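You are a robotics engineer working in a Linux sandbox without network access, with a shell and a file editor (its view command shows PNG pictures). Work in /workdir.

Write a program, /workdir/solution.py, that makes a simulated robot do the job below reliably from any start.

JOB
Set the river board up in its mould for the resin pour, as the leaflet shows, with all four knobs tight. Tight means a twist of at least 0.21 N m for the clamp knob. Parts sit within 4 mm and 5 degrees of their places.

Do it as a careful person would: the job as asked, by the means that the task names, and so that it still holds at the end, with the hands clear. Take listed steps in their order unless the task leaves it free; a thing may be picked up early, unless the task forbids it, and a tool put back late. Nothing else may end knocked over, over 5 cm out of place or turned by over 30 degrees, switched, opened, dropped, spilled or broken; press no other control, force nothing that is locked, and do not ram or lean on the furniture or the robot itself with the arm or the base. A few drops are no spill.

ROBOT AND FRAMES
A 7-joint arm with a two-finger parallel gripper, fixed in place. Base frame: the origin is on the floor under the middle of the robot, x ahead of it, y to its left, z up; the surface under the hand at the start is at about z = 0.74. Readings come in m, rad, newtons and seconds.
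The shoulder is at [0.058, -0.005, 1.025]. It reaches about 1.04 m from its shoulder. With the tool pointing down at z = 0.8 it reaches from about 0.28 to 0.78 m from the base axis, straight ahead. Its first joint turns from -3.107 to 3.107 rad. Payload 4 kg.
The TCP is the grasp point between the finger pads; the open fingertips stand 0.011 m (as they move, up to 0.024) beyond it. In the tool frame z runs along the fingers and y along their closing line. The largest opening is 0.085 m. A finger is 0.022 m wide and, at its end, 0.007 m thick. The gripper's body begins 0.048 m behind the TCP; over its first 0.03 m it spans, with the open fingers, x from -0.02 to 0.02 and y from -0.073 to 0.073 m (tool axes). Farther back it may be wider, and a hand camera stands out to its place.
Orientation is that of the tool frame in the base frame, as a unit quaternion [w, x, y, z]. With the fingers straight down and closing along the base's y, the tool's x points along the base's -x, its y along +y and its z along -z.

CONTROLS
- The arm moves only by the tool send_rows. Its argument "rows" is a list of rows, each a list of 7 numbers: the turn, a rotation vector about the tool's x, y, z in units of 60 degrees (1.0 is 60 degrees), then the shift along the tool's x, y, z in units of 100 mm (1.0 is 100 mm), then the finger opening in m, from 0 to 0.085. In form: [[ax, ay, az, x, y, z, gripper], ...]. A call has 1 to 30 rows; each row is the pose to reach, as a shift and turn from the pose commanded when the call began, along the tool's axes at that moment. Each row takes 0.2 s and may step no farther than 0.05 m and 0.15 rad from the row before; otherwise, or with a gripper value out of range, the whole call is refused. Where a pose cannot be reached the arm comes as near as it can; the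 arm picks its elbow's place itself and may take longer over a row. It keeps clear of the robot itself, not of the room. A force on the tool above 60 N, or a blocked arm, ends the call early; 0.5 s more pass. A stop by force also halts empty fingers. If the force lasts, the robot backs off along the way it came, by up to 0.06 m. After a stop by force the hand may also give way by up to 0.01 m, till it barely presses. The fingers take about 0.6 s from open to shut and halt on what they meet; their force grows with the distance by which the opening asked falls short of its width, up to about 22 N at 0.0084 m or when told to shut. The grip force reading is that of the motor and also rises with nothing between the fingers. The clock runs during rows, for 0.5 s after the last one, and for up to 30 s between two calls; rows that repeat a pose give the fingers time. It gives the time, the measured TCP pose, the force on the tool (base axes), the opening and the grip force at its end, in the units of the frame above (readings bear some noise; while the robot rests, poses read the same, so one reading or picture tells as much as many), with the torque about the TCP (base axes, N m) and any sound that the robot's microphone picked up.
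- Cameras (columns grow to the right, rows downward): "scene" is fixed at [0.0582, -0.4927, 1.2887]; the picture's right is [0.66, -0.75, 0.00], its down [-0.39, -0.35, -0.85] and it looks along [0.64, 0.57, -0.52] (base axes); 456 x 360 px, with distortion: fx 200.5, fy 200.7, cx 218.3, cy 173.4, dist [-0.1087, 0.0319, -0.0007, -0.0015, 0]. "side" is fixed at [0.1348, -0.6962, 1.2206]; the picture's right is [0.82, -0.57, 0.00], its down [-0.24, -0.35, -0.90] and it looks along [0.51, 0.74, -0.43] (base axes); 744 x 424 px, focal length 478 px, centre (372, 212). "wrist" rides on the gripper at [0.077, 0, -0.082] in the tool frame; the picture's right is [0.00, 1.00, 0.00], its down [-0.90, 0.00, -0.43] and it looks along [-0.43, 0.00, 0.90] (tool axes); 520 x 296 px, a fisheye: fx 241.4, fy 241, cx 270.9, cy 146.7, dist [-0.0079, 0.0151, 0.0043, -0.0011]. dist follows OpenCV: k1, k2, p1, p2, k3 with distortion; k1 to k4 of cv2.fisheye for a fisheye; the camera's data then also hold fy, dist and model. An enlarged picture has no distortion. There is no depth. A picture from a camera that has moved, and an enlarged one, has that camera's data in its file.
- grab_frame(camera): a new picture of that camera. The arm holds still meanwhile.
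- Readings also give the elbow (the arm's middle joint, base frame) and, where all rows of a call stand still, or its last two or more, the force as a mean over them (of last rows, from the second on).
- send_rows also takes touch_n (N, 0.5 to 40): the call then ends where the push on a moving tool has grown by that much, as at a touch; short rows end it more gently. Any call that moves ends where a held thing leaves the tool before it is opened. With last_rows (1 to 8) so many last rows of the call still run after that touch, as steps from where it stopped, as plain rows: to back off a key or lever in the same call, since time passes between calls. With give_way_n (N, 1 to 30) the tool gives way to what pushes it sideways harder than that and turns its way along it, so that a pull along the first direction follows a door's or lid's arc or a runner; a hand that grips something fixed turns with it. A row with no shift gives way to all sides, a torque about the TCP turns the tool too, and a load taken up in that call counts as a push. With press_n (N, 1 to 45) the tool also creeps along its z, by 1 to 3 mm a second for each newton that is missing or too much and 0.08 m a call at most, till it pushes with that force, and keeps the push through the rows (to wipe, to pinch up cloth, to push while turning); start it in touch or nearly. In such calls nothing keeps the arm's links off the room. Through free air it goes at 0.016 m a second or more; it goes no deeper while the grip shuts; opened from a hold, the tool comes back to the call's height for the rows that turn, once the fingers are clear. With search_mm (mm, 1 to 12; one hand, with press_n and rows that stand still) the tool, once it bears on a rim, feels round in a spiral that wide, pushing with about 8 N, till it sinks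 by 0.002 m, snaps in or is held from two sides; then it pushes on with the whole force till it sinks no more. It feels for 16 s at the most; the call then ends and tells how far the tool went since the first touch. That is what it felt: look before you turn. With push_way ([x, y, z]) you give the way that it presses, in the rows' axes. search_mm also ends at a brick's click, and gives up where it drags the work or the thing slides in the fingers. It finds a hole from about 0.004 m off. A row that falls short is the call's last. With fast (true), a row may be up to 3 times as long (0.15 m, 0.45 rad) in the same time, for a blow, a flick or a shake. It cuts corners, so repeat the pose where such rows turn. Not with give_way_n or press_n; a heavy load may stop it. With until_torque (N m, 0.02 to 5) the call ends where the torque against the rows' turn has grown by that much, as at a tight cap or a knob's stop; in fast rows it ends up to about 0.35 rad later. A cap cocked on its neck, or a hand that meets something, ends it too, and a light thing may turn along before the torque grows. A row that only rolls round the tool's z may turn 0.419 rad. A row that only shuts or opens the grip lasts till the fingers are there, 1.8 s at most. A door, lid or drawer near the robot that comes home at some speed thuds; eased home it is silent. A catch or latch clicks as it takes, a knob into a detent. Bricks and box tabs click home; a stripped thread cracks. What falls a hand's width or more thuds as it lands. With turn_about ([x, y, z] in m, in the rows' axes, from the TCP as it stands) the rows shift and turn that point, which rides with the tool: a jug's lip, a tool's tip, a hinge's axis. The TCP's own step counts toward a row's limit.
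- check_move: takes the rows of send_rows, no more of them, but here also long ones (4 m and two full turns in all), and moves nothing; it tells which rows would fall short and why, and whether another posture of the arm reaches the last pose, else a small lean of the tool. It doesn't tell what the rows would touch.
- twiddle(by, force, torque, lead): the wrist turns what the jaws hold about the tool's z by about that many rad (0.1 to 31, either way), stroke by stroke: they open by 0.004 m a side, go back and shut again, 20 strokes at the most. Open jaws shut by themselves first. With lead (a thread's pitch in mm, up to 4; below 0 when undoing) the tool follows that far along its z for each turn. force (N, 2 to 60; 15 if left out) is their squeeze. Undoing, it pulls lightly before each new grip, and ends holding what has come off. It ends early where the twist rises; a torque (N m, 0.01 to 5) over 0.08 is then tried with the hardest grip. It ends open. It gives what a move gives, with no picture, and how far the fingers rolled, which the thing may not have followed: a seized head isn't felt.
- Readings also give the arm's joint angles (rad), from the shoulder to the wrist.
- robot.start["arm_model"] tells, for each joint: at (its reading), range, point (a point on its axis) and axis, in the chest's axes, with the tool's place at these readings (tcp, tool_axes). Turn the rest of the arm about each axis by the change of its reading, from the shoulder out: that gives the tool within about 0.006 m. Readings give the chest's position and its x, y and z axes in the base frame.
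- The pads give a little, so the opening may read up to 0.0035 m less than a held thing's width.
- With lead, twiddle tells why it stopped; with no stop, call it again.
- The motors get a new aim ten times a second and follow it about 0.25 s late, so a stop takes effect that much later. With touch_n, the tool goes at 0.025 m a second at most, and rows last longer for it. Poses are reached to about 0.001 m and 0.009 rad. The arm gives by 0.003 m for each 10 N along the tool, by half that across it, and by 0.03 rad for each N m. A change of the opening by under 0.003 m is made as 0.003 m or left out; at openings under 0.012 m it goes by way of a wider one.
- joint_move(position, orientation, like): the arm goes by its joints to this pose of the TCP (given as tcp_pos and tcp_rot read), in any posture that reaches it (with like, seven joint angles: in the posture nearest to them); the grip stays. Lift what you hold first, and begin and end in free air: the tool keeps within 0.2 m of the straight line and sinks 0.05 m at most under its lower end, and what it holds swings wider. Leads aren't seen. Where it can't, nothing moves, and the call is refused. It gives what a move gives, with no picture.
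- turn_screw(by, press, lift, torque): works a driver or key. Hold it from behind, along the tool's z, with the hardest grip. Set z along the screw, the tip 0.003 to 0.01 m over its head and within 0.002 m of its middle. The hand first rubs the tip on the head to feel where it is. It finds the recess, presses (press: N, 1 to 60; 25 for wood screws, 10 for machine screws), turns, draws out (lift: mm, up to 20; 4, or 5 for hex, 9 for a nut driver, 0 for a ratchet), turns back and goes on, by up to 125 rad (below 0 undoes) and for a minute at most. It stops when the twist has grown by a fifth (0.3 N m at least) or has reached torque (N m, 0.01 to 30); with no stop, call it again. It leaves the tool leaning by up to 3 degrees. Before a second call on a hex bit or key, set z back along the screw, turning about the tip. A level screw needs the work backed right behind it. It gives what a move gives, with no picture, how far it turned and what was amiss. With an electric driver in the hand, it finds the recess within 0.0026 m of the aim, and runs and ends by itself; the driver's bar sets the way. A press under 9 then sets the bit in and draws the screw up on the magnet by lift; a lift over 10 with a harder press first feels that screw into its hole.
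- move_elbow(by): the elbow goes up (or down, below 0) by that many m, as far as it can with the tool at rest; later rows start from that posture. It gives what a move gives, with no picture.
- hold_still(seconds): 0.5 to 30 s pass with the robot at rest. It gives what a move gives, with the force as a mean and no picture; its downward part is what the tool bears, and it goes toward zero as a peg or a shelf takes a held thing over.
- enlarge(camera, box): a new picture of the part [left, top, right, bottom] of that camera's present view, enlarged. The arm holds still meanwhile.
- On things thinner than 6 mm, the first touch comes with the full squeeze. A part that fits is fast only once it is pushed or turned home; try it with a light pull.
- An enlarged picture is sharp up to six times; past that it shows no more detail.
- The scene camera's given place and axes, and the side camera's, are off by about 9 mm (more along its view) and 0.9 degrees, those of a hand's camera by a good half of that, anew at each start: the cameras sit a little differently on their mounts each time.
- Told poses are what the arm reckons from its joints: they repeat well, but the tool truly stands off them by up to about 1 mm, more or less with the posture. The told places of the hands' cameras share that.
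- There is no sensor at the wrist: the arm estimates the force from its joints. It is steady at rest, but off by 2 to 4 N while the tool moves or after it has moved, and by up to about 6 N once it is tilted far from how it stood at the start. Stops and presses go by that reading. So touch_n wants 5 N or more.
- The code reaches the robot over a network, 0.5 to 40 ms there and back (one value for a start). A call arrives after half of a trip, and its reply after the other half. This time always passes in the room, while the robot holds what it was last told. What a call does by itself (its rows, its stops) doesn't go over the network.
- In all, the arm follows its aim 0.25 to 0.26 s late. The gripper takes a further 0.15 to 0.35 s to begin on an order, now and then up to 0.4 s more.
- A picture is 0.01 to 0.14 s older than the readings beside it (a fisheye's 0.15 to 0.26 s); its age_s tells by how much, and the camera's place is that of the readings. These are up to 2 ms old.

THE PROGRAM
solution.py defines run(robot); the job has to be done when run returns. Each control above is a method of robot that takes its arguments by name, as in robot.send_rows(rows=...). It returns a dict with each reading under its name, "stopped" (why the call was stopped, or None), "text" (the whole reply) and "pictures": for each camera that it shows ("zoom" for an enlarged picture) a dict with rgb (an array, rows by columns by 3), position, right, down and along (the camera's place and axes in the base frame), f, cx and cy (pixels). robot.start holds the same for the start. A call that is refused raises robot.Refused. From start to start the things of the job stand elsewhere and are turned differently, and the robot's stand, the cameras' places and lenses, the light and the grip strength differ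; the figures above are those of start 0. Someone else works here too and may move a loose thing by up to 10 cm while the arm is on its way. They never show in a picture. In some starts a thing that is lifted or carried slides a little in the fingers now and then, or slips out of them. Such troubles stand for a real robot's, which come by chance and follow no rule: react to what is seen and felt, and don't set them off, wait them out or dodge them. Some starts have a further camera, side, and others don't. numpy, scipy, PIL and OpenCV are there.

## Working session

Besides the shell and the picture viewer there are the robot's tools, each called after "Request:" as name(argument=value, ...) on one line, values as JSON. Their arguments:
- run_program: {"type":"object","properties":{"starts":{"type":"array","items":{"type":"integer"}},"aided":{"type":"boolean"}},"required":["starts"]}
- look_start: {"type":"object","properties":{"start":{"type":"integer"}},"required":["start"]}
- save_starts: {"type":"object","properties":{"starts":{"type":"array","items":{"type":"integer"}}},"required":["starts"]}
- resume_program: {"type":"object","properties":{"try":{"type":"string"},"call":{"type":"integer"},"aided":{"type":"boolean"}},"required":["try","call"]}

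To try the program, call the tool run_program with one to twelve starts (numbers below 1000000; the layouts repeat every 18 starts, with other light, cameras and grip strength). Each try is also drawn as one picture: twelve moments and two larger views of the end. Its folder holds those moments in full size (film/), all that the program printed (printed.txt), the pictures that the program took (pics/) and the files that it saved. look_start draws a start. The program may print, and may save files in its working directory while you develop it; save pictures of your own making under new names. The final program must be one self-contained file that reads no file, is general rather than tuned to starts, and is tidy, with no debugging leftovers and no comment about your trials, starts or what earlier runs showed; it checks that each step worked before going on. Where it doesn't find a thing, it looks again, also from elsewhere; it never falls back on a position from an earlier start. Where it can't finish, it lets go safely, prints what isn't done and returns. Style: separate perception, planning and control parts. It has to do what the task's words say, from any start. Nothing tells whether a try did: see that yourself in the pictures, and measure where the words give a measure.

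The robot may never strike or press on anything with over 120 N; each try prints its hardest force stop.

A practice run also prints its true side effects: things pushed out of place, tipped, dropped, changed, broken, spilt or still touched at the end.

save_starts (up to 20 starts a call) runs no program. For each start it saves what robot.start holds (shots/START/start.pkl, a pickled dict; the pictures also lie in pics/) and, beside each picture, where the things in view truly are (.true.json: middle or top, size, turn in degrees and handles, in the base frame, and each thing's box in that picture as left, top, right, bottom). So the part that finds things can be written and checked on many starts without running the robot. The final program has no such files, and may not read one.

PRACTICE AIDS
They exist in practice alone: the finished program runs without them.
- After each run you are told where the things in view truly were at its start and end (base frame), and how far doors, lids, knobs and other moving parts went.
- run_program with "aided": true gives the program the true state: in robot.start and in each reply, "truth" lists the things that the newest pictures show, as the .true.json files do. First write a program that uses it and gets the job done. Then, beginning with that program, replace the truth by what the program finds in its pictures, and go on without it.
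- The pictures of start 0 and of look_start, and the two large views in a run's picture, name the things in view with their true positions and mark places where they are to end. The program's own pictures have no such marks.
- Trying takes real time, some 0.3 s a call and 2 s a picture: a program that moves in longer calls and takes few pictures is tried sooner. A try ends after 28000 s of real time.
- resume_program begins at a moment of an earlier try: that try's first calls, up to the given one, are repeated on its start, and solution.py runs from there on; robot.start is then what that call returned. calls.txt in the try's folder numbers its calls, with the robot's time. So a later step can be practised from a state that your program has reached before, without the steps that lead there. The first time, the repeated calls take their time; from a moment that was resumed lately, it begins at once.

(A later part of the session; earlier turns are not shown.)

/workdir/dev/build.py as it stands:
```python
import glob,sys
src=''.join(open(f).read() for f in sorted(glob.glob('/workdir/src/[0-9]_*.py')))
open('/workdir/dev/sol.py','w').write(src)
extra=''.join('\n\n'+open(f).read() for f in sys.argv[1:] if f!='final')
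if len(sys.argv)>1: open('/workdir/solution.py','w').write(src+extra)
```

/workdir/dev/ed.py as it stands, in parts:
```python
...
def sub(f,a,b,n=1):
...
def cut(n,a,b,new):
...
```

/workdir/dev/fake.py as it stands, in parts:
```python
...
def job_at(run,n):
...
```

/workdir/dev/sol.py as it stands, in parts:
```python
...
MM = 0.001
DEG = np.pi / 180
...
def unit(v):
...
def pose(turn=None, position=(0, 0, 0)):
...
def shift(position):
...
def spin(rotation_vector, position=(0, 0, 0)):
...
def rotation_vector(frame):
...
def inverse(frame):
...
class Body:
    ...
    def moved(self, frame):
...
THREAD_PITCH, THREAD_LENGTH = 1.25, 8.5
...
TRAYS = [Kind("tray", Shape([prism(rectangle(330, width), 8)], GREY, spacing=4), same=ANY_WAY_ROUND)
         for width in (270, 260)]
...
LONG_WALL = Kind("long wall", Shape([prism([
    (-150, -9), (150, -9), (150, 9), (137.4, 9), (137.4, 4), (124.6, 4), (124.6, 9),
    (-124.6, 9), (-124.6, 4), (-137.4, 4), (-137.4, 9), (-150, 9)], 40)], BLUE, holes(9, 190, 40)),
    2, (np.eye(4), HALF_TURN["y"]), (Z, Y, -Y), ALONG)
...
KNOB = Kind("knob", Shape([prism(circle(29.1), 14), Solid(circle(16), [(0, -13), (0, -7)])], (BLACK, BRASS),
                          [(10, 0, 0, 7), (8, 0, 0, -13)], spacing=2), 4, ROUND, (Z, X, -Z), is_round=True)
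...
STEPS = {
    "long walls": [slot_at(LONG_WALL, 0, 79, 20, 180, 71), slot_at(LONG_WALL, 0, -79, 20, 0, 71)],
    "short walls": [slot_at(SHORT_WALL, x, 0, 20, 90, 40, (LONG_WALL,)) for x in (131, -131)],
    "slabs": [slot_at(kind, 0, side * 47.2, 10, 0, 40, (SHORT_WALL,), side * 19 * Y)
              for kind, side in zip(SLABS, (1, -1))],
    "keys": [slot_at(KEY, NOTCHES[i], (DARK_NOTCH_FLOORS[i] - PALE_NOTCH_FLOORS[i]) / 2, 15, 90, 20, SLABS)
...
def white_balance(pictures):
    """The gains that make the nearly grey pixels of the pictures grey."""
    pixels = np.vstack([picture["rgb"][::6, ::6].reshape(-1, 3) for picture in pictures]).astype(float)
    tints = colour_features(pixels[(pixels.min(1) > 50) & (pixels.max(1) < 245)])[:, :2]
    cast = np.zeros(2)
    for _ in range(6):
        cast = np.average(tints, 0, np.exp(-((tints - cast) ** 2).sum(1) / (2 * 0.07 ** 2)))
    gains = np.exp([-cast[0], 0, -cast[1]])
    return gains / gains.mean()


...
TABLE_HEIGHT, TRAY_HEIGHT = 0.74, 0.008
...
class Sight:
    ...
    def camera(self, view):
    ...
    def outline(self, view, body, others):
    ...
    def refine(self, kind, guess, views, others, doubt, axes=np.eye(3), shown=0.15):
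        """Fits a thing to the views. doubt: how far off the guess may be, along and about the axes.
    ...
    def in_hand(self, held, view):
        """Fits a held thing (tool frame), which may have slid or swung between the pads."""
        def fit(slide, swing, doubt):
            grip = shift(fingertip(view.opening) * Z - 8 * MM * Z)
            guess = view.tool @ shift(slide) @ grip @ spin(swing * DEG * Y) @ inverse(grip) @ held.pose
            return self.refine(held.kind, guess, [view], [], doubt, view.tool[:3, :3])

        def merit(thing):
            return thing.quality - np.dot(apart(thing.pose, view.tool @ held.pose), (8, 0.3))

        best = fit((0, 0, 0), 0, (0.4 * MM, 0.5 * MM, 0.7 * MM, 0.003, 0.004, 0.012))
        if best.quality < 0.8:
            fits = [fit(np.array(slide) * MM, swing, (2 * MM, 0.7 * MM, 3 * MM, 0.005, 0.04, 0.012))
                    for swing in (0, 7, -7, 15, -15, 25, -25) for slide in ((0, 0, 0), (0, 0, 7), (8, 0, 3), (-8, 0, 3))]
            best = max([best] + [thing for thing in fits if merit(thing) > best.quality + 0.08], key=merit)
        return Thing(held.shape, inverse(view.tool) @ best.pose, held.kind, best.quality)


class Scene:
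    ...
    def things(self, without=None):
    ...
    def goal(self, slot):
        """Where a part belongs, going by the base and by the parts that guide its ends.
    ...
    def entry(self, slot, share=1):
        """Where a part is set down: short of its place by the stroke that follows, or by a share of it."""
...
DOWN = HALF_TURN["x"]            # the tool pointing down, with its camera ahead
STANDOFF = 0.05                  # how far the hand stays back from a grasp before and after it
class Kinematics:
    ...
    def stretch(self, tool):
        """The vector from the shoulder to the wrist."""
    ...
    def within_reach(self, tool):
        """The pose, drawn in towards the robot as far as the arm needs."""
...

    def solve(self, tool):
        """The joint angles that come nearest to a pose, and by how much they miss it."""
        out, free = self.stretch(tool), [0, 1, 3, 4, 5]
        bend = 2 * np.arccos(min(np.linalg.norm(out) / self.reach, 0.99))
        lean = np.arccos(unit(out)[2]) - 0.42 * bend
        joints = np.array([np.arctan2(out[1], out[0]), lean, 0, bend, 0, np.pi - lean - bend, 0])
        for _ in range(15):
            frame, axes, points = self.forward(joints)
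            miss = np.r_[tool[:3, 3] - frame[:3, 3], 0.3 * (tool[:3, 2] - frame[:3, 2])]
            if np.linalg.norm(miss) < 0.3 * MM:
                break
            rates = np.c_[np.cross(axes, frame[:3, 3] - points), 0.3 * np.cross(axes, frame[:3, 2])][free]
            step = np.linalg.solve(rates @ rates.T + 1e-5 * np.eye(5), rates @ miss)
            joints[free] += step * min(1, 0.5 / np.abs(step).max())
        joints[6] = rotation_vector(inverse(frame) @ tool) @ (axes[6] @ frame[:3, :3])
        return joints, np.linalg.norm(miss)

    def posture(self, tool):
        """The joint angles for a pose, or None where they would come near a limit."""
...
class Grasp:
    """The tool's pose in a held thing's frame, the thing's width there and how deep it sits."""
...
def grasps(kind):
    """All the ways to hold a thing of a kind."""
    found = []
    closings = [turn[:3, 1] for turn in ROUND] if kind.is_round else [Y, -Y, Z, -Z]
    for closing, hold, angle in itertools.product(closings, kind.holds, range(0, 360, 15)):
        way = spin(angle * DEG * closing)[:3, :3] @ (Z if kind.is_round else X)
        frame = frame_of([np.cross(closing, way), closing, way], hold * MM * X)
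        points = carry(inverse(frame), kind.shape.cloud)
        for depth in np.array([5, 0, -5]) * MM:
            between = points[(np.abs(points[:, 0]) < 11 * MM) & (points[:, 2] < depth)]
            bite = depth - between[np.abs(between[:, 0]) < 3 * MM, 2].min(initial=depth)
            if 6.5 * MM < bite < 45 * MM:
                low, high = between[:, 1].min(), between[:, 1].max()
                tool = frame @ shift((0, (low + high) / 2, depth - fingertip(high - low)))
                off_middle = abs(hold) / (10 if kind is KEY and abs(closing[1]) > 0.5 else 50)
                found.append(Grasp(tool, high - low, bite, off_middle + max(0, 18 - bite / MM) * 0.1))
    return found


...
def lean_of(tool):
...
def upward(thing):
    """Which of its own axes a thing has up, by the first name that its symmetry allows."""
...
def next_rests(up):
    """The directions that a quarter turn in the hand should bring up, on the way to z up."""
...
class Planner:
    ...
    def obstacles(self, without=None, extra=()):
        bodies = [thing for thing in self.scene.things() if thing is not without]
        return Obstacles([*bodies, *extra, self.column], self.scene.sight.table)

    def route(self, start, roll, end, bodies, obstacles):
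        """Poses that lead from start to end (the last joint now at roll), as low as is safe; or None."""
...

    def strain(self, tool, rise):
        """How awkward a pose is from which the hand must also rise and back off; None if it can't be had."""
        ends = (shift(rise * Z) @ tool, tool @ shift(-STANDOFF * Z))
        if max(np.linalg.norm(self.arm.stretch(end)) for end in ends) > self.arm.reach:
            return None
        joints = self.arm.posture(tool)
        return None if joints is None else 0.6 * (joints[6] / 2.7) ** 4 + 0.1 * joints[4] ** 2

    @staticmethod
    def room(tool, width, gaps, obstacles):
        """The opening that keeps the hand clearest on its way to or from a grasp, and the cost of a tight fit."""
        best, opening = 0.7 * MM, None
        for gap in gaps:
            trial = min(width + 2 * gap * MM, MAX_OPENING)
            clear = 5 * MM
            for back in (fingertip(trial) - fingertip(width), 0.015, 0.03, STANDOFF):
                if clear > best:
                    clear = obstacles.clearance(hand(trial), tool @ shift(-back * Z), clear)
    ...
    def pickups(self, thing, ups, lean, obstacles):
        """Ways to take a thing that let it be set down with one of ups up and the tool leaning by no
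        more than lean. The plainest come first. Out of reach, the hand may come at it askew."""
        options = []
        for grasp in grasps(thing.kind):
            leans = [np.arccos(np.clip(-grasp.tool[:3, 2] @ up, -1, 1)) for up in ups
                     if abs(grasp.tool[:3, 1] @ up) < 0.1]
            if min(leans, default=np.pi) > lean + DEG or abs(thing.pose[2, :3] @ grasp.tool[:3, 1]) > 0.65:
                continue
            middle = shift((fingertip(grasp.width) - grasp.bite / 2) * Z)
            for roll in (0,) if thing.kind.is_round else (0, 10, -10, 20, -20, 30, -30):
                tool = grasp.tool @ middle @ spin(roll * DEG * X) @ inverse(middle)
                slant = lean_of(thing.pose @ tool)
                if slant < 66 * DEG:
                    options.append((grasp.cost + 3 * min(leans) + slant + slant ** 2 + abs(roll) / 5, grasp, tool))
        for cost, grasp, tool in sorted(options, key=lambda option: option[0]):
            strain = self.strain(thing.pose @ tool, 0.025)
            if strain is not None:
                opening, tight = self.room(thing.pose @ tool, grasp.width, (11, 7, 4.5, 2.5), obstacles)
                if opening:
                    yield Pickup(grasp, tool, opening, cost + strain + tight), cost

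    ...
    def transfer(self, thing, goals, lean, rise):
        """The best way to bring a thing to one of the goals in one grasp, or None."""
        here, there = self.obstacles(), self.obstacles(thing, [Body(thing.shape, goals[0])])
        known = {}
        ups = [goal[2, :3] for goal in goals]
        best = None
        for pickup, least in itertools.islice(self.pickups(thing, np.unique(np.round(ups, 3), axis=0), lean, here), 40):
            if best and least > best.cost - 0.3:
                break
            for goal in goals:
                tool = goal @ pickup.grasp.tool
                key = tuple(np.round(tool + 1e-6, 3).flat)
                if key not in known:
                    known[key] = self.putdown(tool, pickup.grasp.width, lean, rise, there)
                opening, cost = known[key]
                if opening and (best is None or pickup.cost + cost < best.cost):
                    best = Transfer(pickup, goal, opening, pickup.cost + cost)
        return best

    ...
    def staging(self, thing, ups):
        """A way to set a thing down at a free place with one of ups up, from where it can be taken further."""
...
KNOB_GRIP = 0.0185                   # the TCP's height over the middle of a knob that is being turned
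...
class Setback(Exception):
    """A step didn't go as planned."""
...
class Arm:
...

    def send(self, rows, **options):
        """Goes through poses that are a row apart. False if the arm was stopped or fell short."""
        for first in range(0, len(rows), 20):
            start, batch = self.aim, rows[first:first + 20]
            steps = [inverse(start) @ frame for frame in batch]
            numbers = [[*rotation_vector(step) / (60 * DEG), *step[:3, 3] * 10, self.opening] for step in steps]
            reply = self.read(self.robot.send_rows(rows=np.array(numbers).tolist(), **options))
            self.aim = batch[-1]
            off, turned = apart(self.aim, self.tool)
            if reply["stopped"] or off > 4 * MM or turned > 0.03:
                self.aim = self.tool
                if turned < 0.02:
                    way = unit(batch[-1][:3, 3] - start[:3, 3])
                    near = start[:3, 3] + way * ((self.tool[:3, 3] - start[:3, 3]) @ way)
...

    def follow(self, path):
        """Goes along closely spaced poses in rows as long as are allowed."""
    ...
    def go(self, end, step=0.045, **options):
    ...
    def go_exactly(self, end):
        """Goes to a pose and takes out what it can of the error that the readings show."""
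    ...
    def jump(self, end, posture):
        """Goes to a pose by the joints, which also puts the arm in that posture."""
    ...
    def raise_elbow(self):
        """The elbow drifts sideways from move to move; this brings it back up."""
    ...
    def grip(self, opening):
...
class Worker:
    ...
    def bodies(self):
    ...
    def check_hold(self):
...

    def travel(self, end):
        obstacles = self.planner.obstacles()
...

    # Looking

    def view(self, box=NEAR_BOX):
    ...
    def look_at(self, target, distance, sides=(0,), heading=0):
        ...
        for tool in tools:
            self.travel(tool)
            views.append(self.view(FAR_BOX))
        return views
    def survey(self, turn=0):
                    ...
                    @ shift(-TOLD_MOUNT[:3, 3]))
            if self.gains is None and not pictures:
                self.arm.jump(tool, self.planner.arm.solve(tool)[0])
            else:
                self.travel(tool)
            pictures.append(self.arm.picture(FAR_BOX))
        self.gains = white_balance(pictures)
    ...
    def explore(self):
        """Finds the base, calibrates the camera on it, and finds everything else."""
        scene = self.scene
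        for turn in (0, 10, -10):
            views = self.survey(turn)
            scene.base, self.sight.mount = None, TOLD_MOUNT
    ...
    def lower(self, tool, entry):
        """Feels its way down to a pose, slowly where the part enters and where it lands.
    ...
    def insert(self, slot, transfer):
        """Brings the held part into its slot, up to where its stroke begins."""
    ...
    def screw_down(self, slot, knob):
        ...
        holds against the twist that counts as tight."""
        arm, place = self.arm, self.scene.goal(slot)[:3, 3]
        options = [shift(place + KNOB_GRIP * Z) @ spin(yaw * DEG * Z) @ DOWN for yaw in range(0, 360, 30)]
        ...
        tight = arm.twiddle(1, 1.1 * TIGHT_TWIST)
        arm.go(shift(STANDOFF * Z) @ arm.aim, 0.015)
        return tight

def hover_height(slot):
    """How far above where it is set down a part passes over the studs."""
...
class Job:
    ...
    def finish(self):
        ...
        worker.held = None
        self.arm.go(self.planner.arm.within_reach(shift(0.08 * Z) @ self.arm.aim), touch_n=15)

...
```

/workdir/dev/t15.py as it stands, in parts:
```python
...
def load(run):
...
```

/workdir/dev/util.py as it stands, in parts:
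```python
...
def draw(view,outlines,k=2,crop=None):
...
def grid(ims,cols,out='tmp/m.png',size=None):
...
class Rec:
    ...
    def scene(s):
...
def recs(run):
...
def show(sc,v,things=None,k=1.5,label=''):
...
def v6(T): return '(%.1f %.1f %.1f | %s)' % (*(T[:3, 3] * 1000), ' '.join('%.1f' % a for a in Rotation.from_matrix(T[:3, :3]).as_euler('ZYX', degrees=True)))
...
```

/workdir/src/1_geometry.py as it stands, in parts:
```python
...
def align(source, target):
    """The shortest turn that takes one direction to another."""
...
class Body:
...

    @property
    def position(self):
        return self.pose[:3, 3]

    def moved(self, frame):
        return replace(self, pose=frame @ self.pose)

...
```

```bash
cd /workdir; cat dev/ed.py; python - <<'E'
import sys
sys.path.insert(0,'dev'); from ed import *
sub(5,'''        for depth in np.array([5, 0, -5]) * MM:''','''        for depth in np.array([5, 0, -5, -7.5]) * MM:''')
cut(5,'    def strain(self, tool, rise):','    @staticmethod\n    def room','''    def has_reach(self, tool, rise):
        """Whether the arm is long enough for a pose, and to rise and to back off from it."""
        ends = (tool, shift(rise * Z) @ tool, tool @ shift(-STANDOFF * Z))
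        return max(np.linalg.norm(self.arm.stretch(end)) for end in ends) < self.arm.reach

    def strain(self, tool, rise):
        """How awkward a pose is from which the hand must also rise and back off; None if it can't be had."""
        joints = self.arm.posture(tool) if self.has_reach(tool, rise) else None
        if joints is None or self.arm.posture(tool @ shift(-STANDOFF * Z)) is None:
            return None
        return 0.6 * (joints[6] / 2.7) ** 4 + 0.1 * joints[4] ** 2 + max(0.6 - joints[5], 0)

''')
sub(5,'''            for roll in (0,) if thing.kind.is_round else (0, 10, -10, 20, -20, 30, -30):
                tool = grasp.tool @ middle @ spin(roll * DEG * X) @ inverse(middle)
                slant = lean_of(thing.pose @ tool)
                if slant < 66 * DEG:
                    options.append((grasp.cost + 3 * min(leans) + slant + slant ** 2 + abs(roll) / 5, grasp, tool))
''','''            for roll in (0,) if thing.kind.is_round else sorted(range(-30, 31, 3), key=abs):
                tool = grasp.tool @ middle @ spin(roll * DEG * X) @ inverse(middle)
                slant = lean_of(thing.pose @ tool)
                if slant < 66 * DEG and self.has_reach(thing.pose @ tool, 0.025):
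                    options.append((grasp.cost + 3 * min(leans) + slant + slant ** 2 + abs(roll) / 5, grasp, tool))
                    break
''')
sub(5,'''        known = {}
        ups = [goal[2, :3] for goal in goals]
        best = None
        for pickup, least in itertools.islice(self.pickups(thing, np.unique(np.round(ups, 3), axis=0), lean, here), 40):
            if best and least > best.cost - 0.3:
                break
''','''        ups = np.unique(np.round([goal[2, :3] for goal in goals], 3), axis=0)
        known, best = {}, None
        for count, (pickup, least) in enumerate(self.pickups(thing, ups, lean, here)):
            if best and (least > best.cost - 0.3 or count > 40):
                break
''')
E
cat > tmp/d31.py <<'E'
import sys; sys.path.insert(0,'dev')
from fake import *
def ptr(p): return p and f'tool{v6(p.pickup.tool)} b{p.pickup.grasp.bite*1e3:.0f} o{p.pickup.opening*1e3:.0f} goal{v6(p.goal)} c{p.cost:.2f}'
J,F=job_at('018_start31',70); P=J.planner
t=min((t for t in J.scene.loose if t.kind is LONG_WALL),key=lambda t:abs(t.pose[2,2]))
for k in range(3):
    t0=time.time(); p=P.staging(t,next_rests(upward(t))+(upward(t),)); print(upward(t),ptr(p),time.time()-t0)
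    t.pose=p.goal
E
python tmp/d31.py; grep -E "transfer knob" runs/018_start27/log.txt | head -3 | cut -c1-150
```

```text
import os; os.chdir('/workdir')
def sub(f,a,b,n=1):
    import glob
    f=glob.glob(f'src/{f}_*.py')[0] if isinstance(f,int) else f
    s=open(f).read(); assert s.count(a)>=1,(f,a); assert n==0 or s.count(a)==1,(f,a,s.count(a)); open(f,'w').write(s.replace(a,b))
import glob as _g
def cut(n,a,b,new):
    f=_g.glob(f'/workdir/src/{n}_*.py')[0]; s=open(f).read(); i=s.index(a); j=s.index(b,i) if b else len(s); open(f,'w').write(s[:i]+new+s[j:])
[0. 1. 0.] tool(81.1 21.1 0.0 | -45.0 0.0 90.0) b8 o62 goal(660.0 -100.0 890.0 | 30.0 -90.0 0.0) c12.07 3.8198955059051514
[1. 0. 0.] tool(17.2 0.0 17.2 | 180.0 -45.0 180.0) b31 o40 goal(780.0 -200.0 760.0 | -150.0 0.0 0.0) c5.03 0.5365457534790039
[0. 0. 1.] tool(20.0 -0.7 24.2 | 0.0 0.0 -177.0) b20 o40 goal(740.0 -160.0 760.0 | 0.0 0.0 0.0) c1.40 0.5407264232635498
 534  800.7   < transfer knob(518.0 -104.1 761.7 | 175.4 -0.0 0.0)q0.76 -> transfer[pickup[(0.0 0.0 18.6 | 75.0 0.0 180.0) w29.0 b12 o51.0 c0.69] goal
 574 1063.0   < transfer knob(470.0 -142.0 761.8 | 159.1 -0.0 0.0)q0.75 -> None 
 596 1091.8   < transfer knob(540.5 -100.9 761.9 | 94.8 0.0 0.0)q0.76 -> None /workdir/tmp/d31.py:7: UserWarning: Gimbal lock detected. Setting third angle to zero since it is not possible to uniquely determine all angles.
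  t0=time.time(); p=P.staging(t,next_rests(upward(t))+(upward(t),)); print(upward(t),ptr(p),time.time()-t0)
```

```bash
cd /workdir; python - <<'E'
import sys
sys.path.insert(0,'dev'); from ed import *
sub(5,'''                found.append(Grasp(tool, high - low, bite, off_middle + max(0, 18 - bite / MM) * 0.1))''',
'''                shallow = max(0, 18 - bite / MM)
                found.append(Grasp(tool, high - low, bite, off_middle + shallow * (0.1 + 0.2 * off_middle)))''')
sub(5,'''    def solve(self, tool):''','''    def lean_to_reach(self, tool):
        """The turn about the TCP that brings the wrist within reach."""
        inward = (self.within_reach(tool) - tool)[:3, 3]
        return spin(np.cross(Z, inward) / np.linalg.norm(self.wrist))

    def rest(self, tool):
        """A pose high over the table in the direction of the given one, with all joints far from their limits."""
        bearing = np.arctan2(*(tool[:3, 3] - self.shoulder)[1::-1])
        return spin(bearing * Z, self.shoulder * (1, 1, 0)) @ shift((0.45, 0, TABLE_HEIGHT + 0.38)) @ DOWN

    def solve(self, tool):''')
cut(6,'    def travel(self, end):','    # Looking','''    def lift(self, height):
        self.arm.go(self.planner.arm.within_reach(shift(height * Z) @ self.arm.aim), touch_n=15)

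    def unwind(self):
        """Lifts the hand high and brings the arm, which may have flipped its wrist, into the rest posture."""
        arm, kinematics = self.arm, self.planner.arm
        rest = kinematics.rest(arm.aim)
        self.lift(0.05)
        if arm.aim[2, 3] < rest[2, 3]:
            upright = pose((align(arm.aim[:3, 2], -Z) @ arm.aim)[:3, :3], (*arm.aim[:2, 3], rest[2, 3]))
            arm.go(kinematics.within_reach(upright), touch_n=15)
        if arm.aim[2, 3] > rest[2, 3] - 0.15:
            arm.jump(rest, kinematics.solve(rest)[0])

    def travel(self, end):
        """Goes to a pose; failing that, it tries from higher up and then from the rest posture."""
        arm, obstacles = self.arm, self.planner.obstacles()
        if not self.held:
            arm.raise_elbow()
        for attempt in range(3):
            if attempt == 2 or arm.is_flipped:
                self.unwind()
            elif attempt:
                self.lift(0.05)
            path = self.planner.route(arm.aim, arm.joints[6], end, self.bodies(), obstacles)
            arrived = path and arm.follow(path)
            self.check_hold()
            if arrived and (attempt or not arm.is_flipped):
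                return
        raise Setback("the arm couldn't get there")

''')
sub(6,'''    def send(self, rows, **options):''','''    @property
    def is_flipped(self):
        """Whether the wrist has come to bend the other way than the planner reckons."""
        return self.joints[5] < 0

    def send(self, rows, **options):''')
sub(6,'''            if self.gains is None and not pictures:
                self.arm.jump(tool, self.planner.arm.solve(tool)[0])
            else:
                self.travel(tool)
''','''            self.travel(tool)
''')
sub(6,'''        scene = self.scene
        for turn in (0, 10, -10):''','''        scene = self.scene
        self.unwind()
        for turn in (0, 10, -10):''')
cut(6,'        arm, place = self.arm, self.scene.goal(slot)[:3, 3]','        for _ in range(6):\n            turns','''        arm, kinematics, place = self.arm, self.planner.arm, self.scene.goal(slot)[:3, 3]
        lean = kinematics.lean_to_reach(shift(place + (KNOB_GRIP + THREAD_LENGTH * MM) * Z) @ DOWN)
        options = [shift(place) @ lean @ spin(yaw * DEG * Z, KNOB_GRIP * Z) @ DOWN for yaw in range(0, 360, 30)]
        seated = min(options, key=lambda tool: abs(kinematics.solve(tool)[0][6]))
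        start = shift(np.clip(knob.position[2] - place[2], 0, THREAD_LENGTH * MM) * Z) @ seated
        arm.grip(knob.shape.size[0] + 0.012)
        self.travel(kinematics.within_reach(shift(0.03 * Z) @ start))
        arm.go_exactly(start)
''')
sub(6,'''        arm.go(shift(STANDOFF * Z) @ arm.aim, 0.015)
        return tight''','''        arm.go(kinematics.within_reach(shift(STANDOFF * Z) @ arm.aim), 0.015)
        return tight''')
sub(7,'''        self.arm.go(self.planner.arm.within_reach(shift(0.08 * Z) @ self.arm.aim), touch_n=15)''','''        worker.lift(0.08)''')
E
sed -n 1,94p src/1_geometry.py; python tmp/d31.py 2>/dev/null; grep -h "^ *[12] " runs/018_*/log.txt | head -8 | cut -c1-200; python - <<'E'
import pickle,numpy as np
for s in range(18):
    st=pickle.load(open(f'/workdir/shots/{s}/start.pkl','rb')); print(s,np.round(st['tcp_pos'],2),np.round(st['joint angles'],1),end=' | ')
E
```

```text
"""Sets the river board up in its mould, as the leaflet shows, and tightens the four knobs.

The parts of this file:
  geometry    poses and solid shapes
  models      the kit, the place of each part in the mould, and the robot's hand
  perception  finds the shapes in the hand camera's pictures and measures their poses
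  planning    postures, grasps and clear paths
  control     moves of the arm, picking and placing
  job         the leaflet's steps, each checked before the next
"""
import contextlib
import functools
import itertools
from dataclasses import dataclass, replace

import cv2
import numpy as np
from scipy import fft, ndimage, spatial
from scipy.spatial.transform import Rotation

# ======================================================================================
# Geometry
# ======================================================================================

MM = 0.001
DEG = np.pi / 180
X, Y, Z = np.eye(3)
ANY_COLOUR = (0, 0, 0), (99, 99, 99)


def unit(v):
    return v / np.maximum(np.linalg.norm(v, axis=-1, keepdims=True), 1e-12)


def pose(turn=None, position=(0, 0, 0)):
    frame = np.eye(4)
    if turn is not None:
        frame[:3, :3] = turn
    frame[:3, 3] = position
    return frame


def shift(position):
    return pose(position=position)


def spin(rotation_vector, position=(0, 0, 0)):
    return pose(cv2.Rodrigues(np.array(rotation_vector, float))[0], position)


def frame_of(axes, position):
    """The pose with these x, y and z axes, which may be rounded."""
    return pose(Rotation.from_matrix(np.transpose(axes)).as_matrix(), position)


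def rotation_vector(frame):
    return Rotation.from_matrix(frame[:3, :3]).as_rotvec()


def inverse(frame):
    return pose(frame[:3, :3].T, -frame[:3, :3].T @ frame[:3, 3])


def carry(frame, points):
    return points @ frame[:3, :3].T + frame[:3, 3]


def nudge(frame, step, axes=np.eye(3)):
    """The frame shifted by step[:3] and turned about its own origin by step[3:], along these axes."""
    return pose(spin(axes @ step[3:])[:3, :3] @ frame[:3, :3], frame[:3, 3] + axes @ step[:3])


def apart(a, b):
    """Distance and angle between two poses."""
    return np.linalg.norm(a[:3, 3] - b[:3, 3]), np.linalg.norm(rotation_vector(inverse(a) @ b))


def blend(a, b, share):
    step = inverse(a) @ b
    return a @ spin(rotation_vector(step) * share, step[:3, 3] * share)


def align(source, target):
    """The shortest turn that takes one direction to another."""
    axis = np.cross(source, target)
    if np.linalg.norm(axis) < 1e-9:
        axis = np.cross(source, Y if abs(source[0]) > 0.9 else X)
    return spin(unit(axis) * np.arccos(np.clip(source @ target, -1, 1)))


def levelled(frame):
    return pose(align(frame[:3, 2], Z)[:3, :3] @ frame[:3, :3], frame[:3, 3])


[0. 1. 0.] tool(53.7 23.7 -1.0 | 150.0 0.0 -87.0) b7 o54 goal(660.0 -100.0 890.0 | 30.0 -90.0 0.0) c14.46 3.941871404647827
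[1. 0. 0.] tool(17.2 0.0 17.2 | 180.0 -45.0 180.0) b31 o40 goal(780.0 -200.0 760.0 | -150.0 0.0 0.0) c5.03 0.483257532119751
[0. 0. 1.] tool(20.0 -0.7 24.2 | 0.0 0.0 -177.0) b20 o40 goal(740.0 -160.0 760.0 | 0.0 0.0 0.0) c1.40 0.5343282222747803
   1    7.5    . joint_move 0  (393.4 -239.7 1096.8 | -35.3 -9.8 -179.9) w85.2 F [ 0.2 -2.1 -2.9] q [0.1 1.6 1.3 0. ]  
   1    7.7    . joint_move 0  (396.7 -238.5 1097.3 | -34.9 -10.0 179.9) w85.2 F [-1.1  1.7  0.3] q [0.1 1.6 1.3 0. ]  
   1    8.4    . joint_move 0  (395.8 -239.1 1097.1 | -35.1 -10.3 -179.9) w85.2 F [ 1.2 -0.6  0.1] q [0.1 1.6 1.3 0. ]  
   1    7.1    . joint_move 0  (398.7 -237.7 1096.6 | -35.0 -10.0 179.9) w85.3 F [0.1 1.1 0.6] q [-0.   1.6  1.3  0. ]  
   1    6.9    . joint_move 0  (398.8 -237.2 1096.9 | -35.3 -9.9 -179.8) w85.1 F [-1.2 -0.4  2.3] q [0.1 1.6 1.3 0. ]  
   1    8.9    . joint_move 0  (394.0 -239.2 1096.8 | -35.1 -9.9 180.0) w85.2 F [-0.1 -0.5 -0.6] q [0.1 1.6 1.3 0. ]  
   1    7.0    . joint_move 0  (398.9 -237.5 1097.1 | -34.8 -10.0 179.8) w85.2 F [-1.3 -0.4  1.2] q [0.1 1.6 1.3 0. ]  
   1    7.4    . joint_move 0  (392.4 -239.2 1097.1 | -35.1 -9.9 -179.8) w85.2 F [ 1.1  0.8 -1.8] q [0.1 1.6 1.3 0. ]  
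0 [ 0.44 -0.31  1.05] [-0.4  0.5  0.4  1.3 -0.2  1.5 -2.3] | 1 [0.45 0.13 1.1 ] [-0.4  0.4 -1.   1.4  0.3  1.5  2.5] | 2 [0.46 0.02 1.05] [-0.8  0.8 -1.7  1.6  0.8  1.7  2.3] | 3 [0.28 0.32 1.07] [ 0.9  0.2 -0.   1.6  0.   1.4  2.2] | 4 [ 0.51 -0.02  1.03] [-0.8  0.9 -1.6  1.5  0.9  1.7  2.4] | 5 [0.35 0.26 1.01] [ 0.6  0.2 -0.1  1.7  0.   1.2  2.4] | 6 [0.45 0.09 1.06] [-0.6  0.4 -1.1  1.5  0.4  1.4  2.5] | 7 [ 0.47 -0.01  1.08] [ 0.9  0.6  1.6  1.5 -0.6  1.6 -2.5] | 8 [0.42 0.2  1.11] [ 0.1  0.3 -0.5  1.4  0.1  1.5  2.5] | 9 [0.45 0.08 1.08] [-0.6  0.4 -1.2  1.5  0.4  1.5  2.6] | 10 [0.29 0.36 1.03] [ 1.   0.3 -0.   1.6  0.   1.3  2.1] | 11 [0.37 0.21 1.1 ] [ 0.2  0.2 -0.4  1.5  0.1  1.5  2.5] | 12 [0.34 0.31 1.11] [ 0.9  0.2  0.1  1.4 -0.   1.5  2.4] | 13 [0.46 0.05 1.05] [-0.6  0.4 -1.1  1.6  0.4  1.4  2.6] | 14 [0.32 0.28 1.03] [ 0.8  0.2 -0.   1.7  0.   1.3  2.3] | 15 [0.35 0.31 1.02] [ 0.8  0.3 -0.   1.6  0.   1.3  2.3] | 16 [0.3  0.32 1.11] [ 0.9  0.2 -0.   1.4  0.   1.5  2.2] | 17 [0.45 0.1  1.12] [-0.5  0.4 -1.1  1.4  0.4  1.6  2.5] | 
```

```bash
cd /workdir; cat > tmp/d31b.py <<'E'
import sys; sys.path.insert(0,'dev')
from fake import *
J,F=job_at('018_start31',70); P=J.planner
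t=min((t for t in J.scene.loose if t.kind is LONG_WALL),key=lambda t:abs(t.pose[2,2]))
print([ (f.kind.name,v6(f.pose)) for f in J.scene.fixtures])
for up in (X,Y):
  for p,c in itertools.islice(P.pickups(t,[up],61*DEG,P.obstacles()),10): print(up,v6(p.tool),'b%.1f o%.0f c%.2f %.2f g%.2f'%(p.grasp.bite*1e3,p.opening*1e3,c,p.cost,p.grasp.cost))
R=recs('018_start31'); n=min(R,key=lambda x:abs(x-70)); grid([show(R[n].scene(),R[n].view(),k=1)],1)
E
python tmp/d31b.py 2>/dev/null
```

```text
[('leaflet', '(671.8 219.8 873.4 | -91.4 -0.0 60.0)'), ('tray', '(397.7 556.4 743.8 | 178.8 0.0 -0.0)'), ('tray', '(399.8 -89.1 743.8 | 0.0 0.0 -0.0)')]
[1. 0. 0.] (53.7 23.7 -1.0 | -30.0 0.0 87.0) b6.8 o54 c8.25 10.29 g3.71
[1. 0. 0.] (53.7 23.7 -1.0 | 150.0 0.0 -87.0) b6.8 o54 c8.25 10.26 g3.71
[1. 0. 0.] (81.1 21.1 0.0 | -45.0 0.0 90.0) b7.7 o62 c8.46 10.30 g4.70
[1. 0. 0.] (81.1 21.1 -0.0 | 135.0 0.0 -90.0) b7.7 o62 c8.46 10.35 g4.70
[1. 0. 0.] (73.7 23.7 -1.0 | -30.0 0.0 87.0) b6.8 o54 c9.56 11.57 g5.02
[1. 0. 0.] (73.7 23.7 -1.0 | 150.0 0.0 -87.0) b6.8 o54 c9.56 11.55 g5.02
[0. 1. 0.] (53.7 23.7 -1.0 | -30.0 0.0 87.0) b6.8 o54 c6.68 8.72 g3.71
[0. 1. 0.] (53.7 23.7 -1.0 | 150.0 0.0 -87.0) b6.8 o54 c6.68 8.69 g3.71
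[0. 1. 0.] (73.7 23.7 -1.0 | 150.0 0.0 -87.0) b6.8 o54 c7.99 9.98 g5.02
[0. 1. 0.] (73.7 23.7 -1.0 | -30.0 0.0 87.0) b6.8 o54 c7.99 9.99 g5.02
[0. 1. 0.] (81.1 21.1 0.0 | -45.0 0.0 90.0) b7.7 o62 c8.46 10.30 g4.70
[0. 1. 0.] (81.1 21.1 -0.0 | 135.0 0.0 -90.0) b7.7 o62 c8.46 10.35 g4.70
```

View /workdir/tmp/m.png

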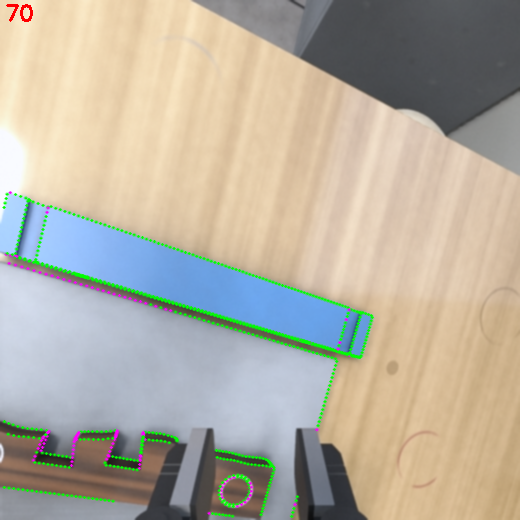

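```bash
cd /workdir; python - <<'E'
import sys
sys.path.insert(0,'dev'); from ed import *
sub(5,'''        bodies = [thing for thing in self.scene.things() if thing is not without]
        return Obstacles''','''        """The things of the scene. The fingertips may graze a tray, so these count as a little lower."""
        bodies = [thing.moved(shift(-1.5 * MM * Z * (thing.kind in TRAYS))) for thing in self.scene.things(without)]
        return Obstacles''')
E
python tmp/d31b.py 2>/dev/null | head -11; python tmp/d31.py 2>/dev/null; cat > tmp/d27.py <<'E'
import sys; sys.path.insert(0,'dev')
from fake import *
def ptr(p): return p and f'tool{v6(p.pickup.tool)} b{p.pickup.grasp.bite*1e3:.0f} o{p.pickup.opening*1e3:.0f} goal{v6(p.goal)} c{p.cost:.2f} {v6(p.goal@p.pickup.grasp.tool)}'
J,F=job_at('018_start27',574); P=J.planner
t=min((t for t in J.scene.loose if t.kind is KNOB),key=lambda t:abs(t.position[0]-0.47))
for slot in STEPS['knobs']:
    if slot in J.scene.placed: continue
    t0=time.time(); p=P.transfer(t,[J.scene.entry(slot)@x for x in KNOB.same],30*DEG,hover_height(slot)); print(ptr(p),time.time()-t0)
    place=J.scene.goal(slot)[:3,3]
    for ex in (0,0.02):
        T=shift(place+ex*X+(KNOB_GRIP+THREAD_LENGTH*MM)*Z)@DOWN; L=P.arm.lean_to_reach(T); T2=shift(T[:3,3])@L@DOWN
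        print(np.degrees(rotation_vector(L)),np.linalg.norm(P.arm.stretch(T))-P.arm.reach,np.linalg.norm(P.arm.stretch(T2))-P.arm.reach)
E
python tmp/d27.py 2>/dev/null
```

```text
[('leaflet', '(671.8 219.8 873.4 | -91.4 -0.0 60.0)'), ('tray', '(397.7 556.4 743.8 | 178.8 0.0 -0.0)'), ('tray', '(399.8 -89.1 743.8 | 0.0 0.0 -0.0)')]
[1. 0. 0.] (21.1 21.1 -1.0 | 135.0 0.0 -87.0) b7.4 o62 c5.43 6.75 g1.06
[1. 0. 0.] (41.1 21.1 -1.0 | -45.0 0.0 87.0) b8.1 o54 c6.55 8.03 g2.19
[1. 0. 0.] (41.1 21.1 -1.0 | 135.0 0.0 -87.0) b8.1 o54 c6.55 8.09 g2.19
[1. 0. 0.] (1.1 21.1 -1.0 | 135.0 0.0 -87.0) b6.6 o45 c6.81 8.13 g2.45
[1. 0. 0.] (-6.4 23.6 -2.0 | -30.0 0.0 84.0) b6.8 o54 c7.58 9.32 g2.42
[1. 0. 0.] (-6.4 23.6 -2.0 | 150.0 0.0 -84.0) b6.8 o54 c7.58 9.27 g2.42
[1. 0. 0.] (79.4 19.4 0.0 | -45.0 0.0 90.0) b10.2 o62 c7.61 9.09 g3.85
[1. 0. 0.] (79.4 19.4 -0.0 | 135.0 0.0 -90.0) b10.2 o62 c7.61 9.14 g3.85
[1. 0. 0.] (-18.9 21.1 -1.0 | 135.0 0.0 -87.0) b8.0 o45 c7.75 9.09 g3.39
[1. 0. 0.] (61.1 21.1 -1.0 | 135.0 0.0 -87.0) b6.7 o54 c8.11 9.63 g3.75
[0. 1. 0.] tool(21.1 21.1 -1.0 | 135.0 0.0 -87.0) b7 o62 goal(480.0 -320.0 890.0 | 0.0 -90.0 0.0) c10.93 4.368259906768799
[1. 0. 0.] tool(22.5 0.0 22.5 | 180.0 -45.0 180.0) b24 o40 goal(780.0 -200.0 760.0 | -150.0 0.0 0.0) c5.06 0.7369956970214844
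[0. 0. 1.] tool(20.0 -0.7 24.2 | 0.0 0.0 -177.0) b20 o40 goal(740.0 -160.0 760.0 | 0.0 0.0 0.0) c1.40 0.5260279178619385
tool(-4.2 2.4 18.0 | 150.0 15.0 180.0) b13 o51 goal(688.4 328.8 837.6 | 137.6 0.0 -0.0) c1.69 (689.8 324.2 855.6 | -72.4 15.0 -180.0) 0.30170607566833496
[0. 0. 0.] -0.006415630512735748 -0.006415630512735748
[ 0.948 -1.839  0.   ] 0.010966373392019113 -3.712501414376845e-05
tool(0.0 0.0 18.6 | 75.0 0.0 180.0) b12 o51 goal(537.5 132.7 837.6 | -57.5 -0.0 0.0) c0.74 (537.5 132.7 856.2 | 17.5 -0.0 180.0) 0.13060379028320312
[0. 0. 0.] -0.21511648203294076 -0.21511648203294076
[0. 0. 0.] -0.19658204856471095 -0.19658204856471095
tool(0.0 0.0 18.6 | 75.0 0.0 180.0) b12 o51 goal(529.3 322.5 837.6 | -42.5 -0.0 0.0) c0.74 (529.3 322.5 856.2 | 32.5 -0.0 180.0) 0.12358856201171875
[0. 0. 0.] -0.14228787716493485 -0.14228787716493485
[0. 0. 0.] -0.12627005385296208 -0.12627005385296208
```

```bash
cd /workdir; cat dev/cases.py | head -60; for r in runs/018_*; do grep -A3 "in_hand" $r/log.txt | awk -v r=${r##*start} '/in_hand/{name=$6; for(i=7;i<=NF;i++) if (name !~ /\(/) name=name" "$i; sub(/\(.*/,"",name)} / moved /{ if ($4*$4+$5*$5+$6*$6>2.2 || $8*$8>2.2) print r,$1,name,$4,$5,$6,"|",$7,$8,$9,$10}'; done
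```

```text
from util import *
import re
def cases_of(name,runs):
    cases=[]
    for run in runs:
        R=recs(run); N=sorted(R)
        for l in open(glob.glob(f'runs/{run}')[0]+'/log.txt'):
            if not l.split() or not l.split()[0].isdigit(): continue
            n=int(l.split()[0])
            if n not in R or n==N[-1]: continue
            i=N.index(n); pos=lambda s:np.array([float(x) for x in re.findall(r'-?\d+\.\d+',s)[:3]])*MM
            if f'< find_at slot {name}' in l:
                sc=R[N[i+1]].scene(); p=pos(l.split('->')[1]); t=min(sc.things(),key=lambda t:np.linalg.norm(t.position-p))
                if t.kind.name==name: cases.append(('p',sc,t,[R[m].view() for m in N[i-1:i+1]],run,n))
            if f'> pick [{name}' in l:
                sc=R[N[i+1]].scene(); p=pos(l.split(f'[{name}(')[1])
                t=min(sc.loose,key=lambda t:np.linalg.norm(t.position-p)); cases.append(('l',sc,t,[R[m].view() for m in N[i-1:i+1]],run,n))
            if f'< in_hand  -> {name}' in l:
                sc=R[n].scene(); cases.append(('h',sc,sc.held,[R[n].view()],run,n))
    return cases
def test(cases,name,shape):
    K=Kind('x',shape); q={'p':[],'l':[],'h':[]}; dz={'p':[],'l':[],'h':[]}
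    for tag,sc,t,V,run,n in cases:
        if tag=='h':
            f=sc.sight.refine(K,V[0].tool@t.pose,V,[],(0.4*MM,0.5*MM,0.7*MM,0.003,0.004,0.012),V[0].tool[:3,:3]); g=V[0].tool@t.pose
        else: f=sc.sight.refine(K,t.pose,V,sc.things(t),(MM,MM,MM,0.01,0.01,0.01)); g=t.pose
        q[tag].append(f.quality); dz[tag].append((f.position-g[:3,3])[2]*1000)
    print(name,' '.join('%s %.3f min %.2f dz %.1f'%(k,np.mean(v),min(v),np.mean(dz[k])) for k,v in q.items() if v))
R17=('017_start12','017_start3','017_start17','017_start7')
19 144 short wall -0.4 0.0 4.8 | 0.0 -1.4 0.1 0.75
19 324 key 0.0 0.0 -1.5 | 0.2 1.2 0.0 0.76
19 378 key -0.1 -0.2 -0.1 | -0.1 5.2 0.6 0.86
19 609 pad -0.2 0.1 -0.1 | -0.0 -2.3 -0.0 0.81
20 318 pad -1.9 -0.1 1.6 | -0.1 -0.8 -0.0 0.61
20 347 pad -0.7 0.1 0.8 | 0.2 -3.7 0.4 0.55
20 603 knob -3.4 -0.2 -1.0 | 0.0 -1.2 0.2 0.77
22 316 pad -1.9 0.1 1.4 | 0.0 0.8 -0.0 0.54
22 372 pad -1.3 0.1 0.8 | 0.1 1.7 -0.0 0.66
23 182 pale slab 1.8 0.6 1.9 | -0.3 4.7 -1.2 0.54
24 264 key -0.2 -0.6 1.4 | 0.1 -0.9 0.3 0.78
24 348 pad -0.6 0.0 0.1 | -0.2 -3.9 -0.2 0.55
24 379 pad -2.2 -0.0 0.3 | -0.1 3.1 0.2 0.66
24 649 knob -2.0 0.1 3.5 | 0.0 0.6 -0.0 0.73
26 438 pad -3.4 0.0 2.7 | 0.1 -2.9 0.2 0.79
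29 130 short wall -1.7 0.2 -1.3 | 0.1 0.2 -0.0 0.72
32 127 short wall -1.4 -0.0 -1.3 | -0.0 0.6 0.1 0.72
32 155 short wall -1.0 -0.1 1.6 | -0.1 -1.4 0.5 0.84
32 180 short wall -1.2 -0.5 3.2 | -0.1 2.2 0.3 0.83
32 490 pad -1.5 -0.1 0.9 | 0.1 -2.7 0.0 0.75
32 548 pad -1.9 -0.1 1.0 | 0.2 -0.2 0.0 0.55
34 44 long wall -2.5 0.0 5.9 | -0.0 -2.9 0.1 0.93
34 105 short wall -1.4 -0.4 7.3 | -0.0 -1.2 0.0 0.83
34 446 bar 0.2 0.0 -0.1 | -0.0 -2.8 0.2 0.89
```

```bash
cd /workdir; cat dev/crop.py; cat > tmp/ih.py <<'E'
import sys; sys.path.insert(0,'dev')
from util import *
ims=[]
for a in sys.argv[1:]:
    s,n=a.split(':'); R=recs(f'018_start{s}'); n=int(n); sc=R[n].scene(); v=R[n].view(); S=sc.sight
    h=S.in_hand(sc.held,v)
    tight=S.refine(sc.held.kind,v.tool@sc.held.pose,[v],[],(0.4*MM,0.5*MM,0.7*MM,0.003,0.004,0.012),v.tool[:3,:3])
    print(a,'tight',((inverse(v.tool)@tight.pose-sc.held.pose)[:3,3]*1000).round(1),round(tight.quality,2),'chosen',((h.pose-sc.held.pose)[:3,3]*1000).round(1),round(h.quality,2))
    for t in (sc.held.moved(v.tool),h.moved(v.tool)):
        o=S.outline(v,t,[]); c=o.pixels.mean(0); r=int(np.ptp(o.pixels,axis=0).max()*0.7)+10; k=max(1,round(250/(2*r)))+1
        im=draw(v,[o],k); x,y=(c*k).astype(int); r*=k
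        im=cv2.copyMakeBorder(im,r,r,r,r,0)[y:y+2*r,x:x+2*r]; ims.append(cv2.resize(im,(300,300),interpolation=cv2.INTER_AREA))
grid(ims,4)
E
python tmp/ih.py 20:318 22:316 26:438 32:548 20:603 24:649 2>/dev/null
```

```text
from util import *
def crop(sc,v,t,half=45,k=4,overlay=True,things=None):
    S=sc.sight; p=v.project(carry(inverse(S.camera(v)),t.position)); 
    O=[S.outline(v,x,sc.things()) for x in (things or [t])] if overlay else []
    im=draw(v,O,k); im=np.pad(im,((half*k,)*2,(half*k,)*2,(0,0))); c=(p*k).astype(int)+half*k
    return im[c[1]-half*k:c[1]+half*k,c[0]-half*k:c[0]+half*k].copy()
20:318 tight [-0.4 -0.  -0.3] 0.49 chosen [-1.9 -0.1  1.6] 0.61
22:316 tight [-0.3  0.  -0.5] 0.43 chosen [-1.9  0.1  1.4] 0.54
26:438 tight [-0.6  0.2 -1.1] 0.57 chosen [-3.4  0.   2.7] 0.79
32:548 tight [-0.5 -0.1 -0.6] 0.44 chosen [-1.9 -0.1  1. ] 0.55
20:603 tight [-0.3  0.4 -0.7] 0.12 chosen [-3.4 -0.2 -1. ] 0.77
24:649 tight [-0.4  0.1  1.4] 0.62 chosen [-2.   0.1  3.5] 0.73
```

View /workdir/tmp/m.png

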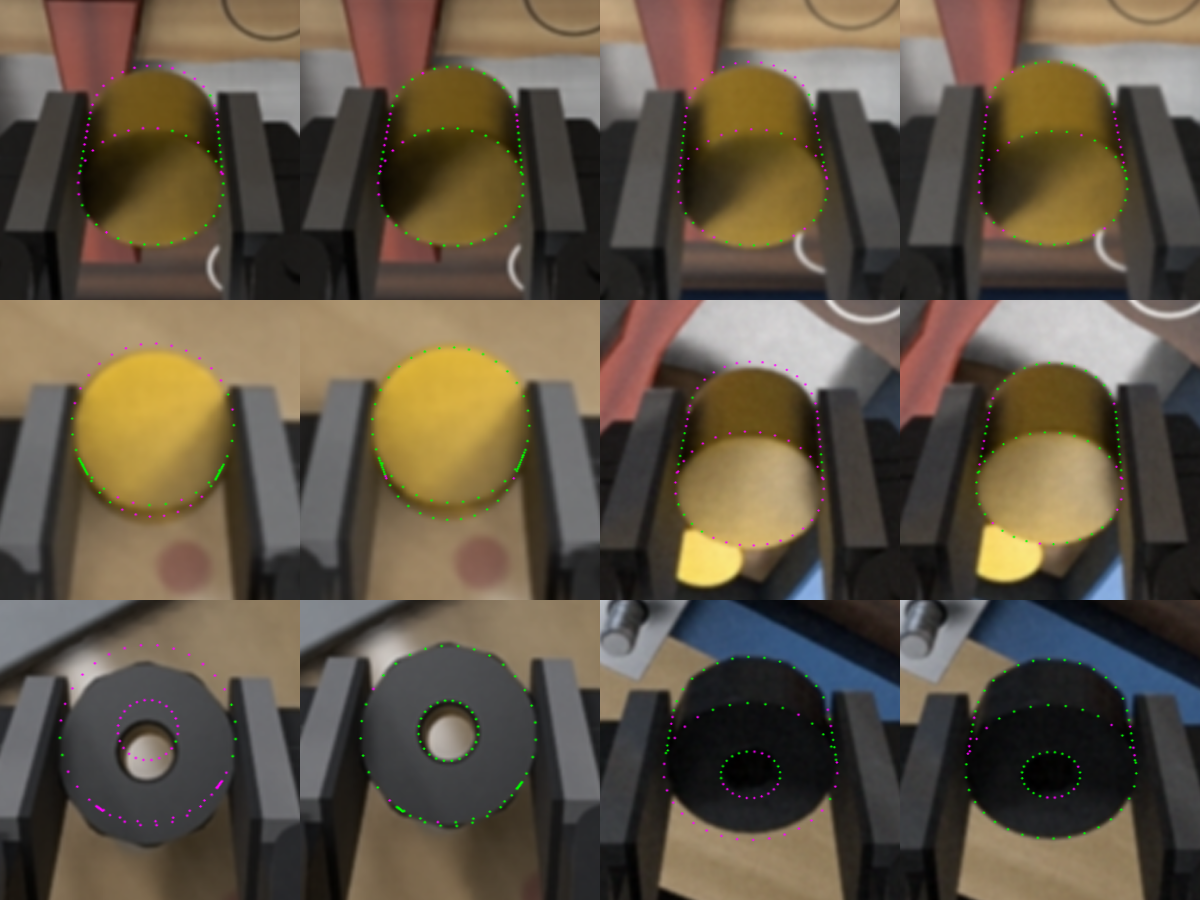

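```bash
cd /workdir; python - <<'E'
import sys
sys.path.insert(0,'dev'); from ed import *
sub(4,'''            best = max([best] + [thing for thing in fits if merit(thing) > best.quality + 0.08], key=merit)
''','''            slid = max(fits, key=merit)
            ray = unit(best.position - self.camera(view)[:3, 3])      # one view tells little about a shift along it
            if merit(slid) > best.quality + 0.08 + min(40 * abs((slid.position - best.position) @ ray), 0.17):
                best = slid
''')
E
python tmp/ih.py 20:318 22:316 26:438 32:548 20:603 24:649 19:144 34:44 34:105 32:180 23:182 29:130 32:127 24:379 2>/dev/null;  python tmp/ih.py 19:144 34:44 34:105 23:182 >/dev/null 2>&1
```

```text
20:318 tight [-0.4 -0.  -0.3] 0.49 chosen [-0.4 -0.  -0.3] 0.49
22:316 tight [-0.3  0.  -0.5] 0.43 chosen [-0.3  0.  -0.5] 0.43
26:438 tight [-0.6  0.2 -1.1] 0.57 chosen [-0.6  0.2 -1.1] 0.57
32:548 tight [-0.5 -0.1 -0.6] 0.44 chosen [-0.5 -0.1 -0.6] 0.44
20:603 tight [-0.3  0.4 -0.7] 0.12 chosen [-3.4 -0.2 -1. ] 0.77
24:649 tight [-0.4  0.1  1.4] 0.62 chosen [-0.4  0.1  1.4] 0.62
19:144 tight [-0.  -0.1  0.3] 0.58 chosen [-0.  -0.1  0.3] 0.58
34:44 tight [-0.3 -0.   0.7] 0.17 chosen [-2.5  0.   5.9] 0.93
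34:105 tight [0.2 0.1 0.1] 0.68 chosen [0.2 0.1 0.1] 0.68
32:180 tight [ 0.1 -0.1  0.4] 0.71 chosen [ 0.1 -0.1  0.4] 0.71
23:182 tight [ 0.3 -0.1 -0.1] 0.26 chosen [1.8 0.6 1.9] 0.54
29:130 tight [-0.1  0.3 -0.2] 0.48 chosen [-1.7  0.2 -1.3] 0.72
32:127 tight [ 0.5 -0.1 -0.1] 0.46 chosen [-1.4 -0.  -1.3] 0.72
24:379 tight [-0.8  0.1 -1.1] 0.41 chosen [-2.2 -0.   0.3] 0.66
```

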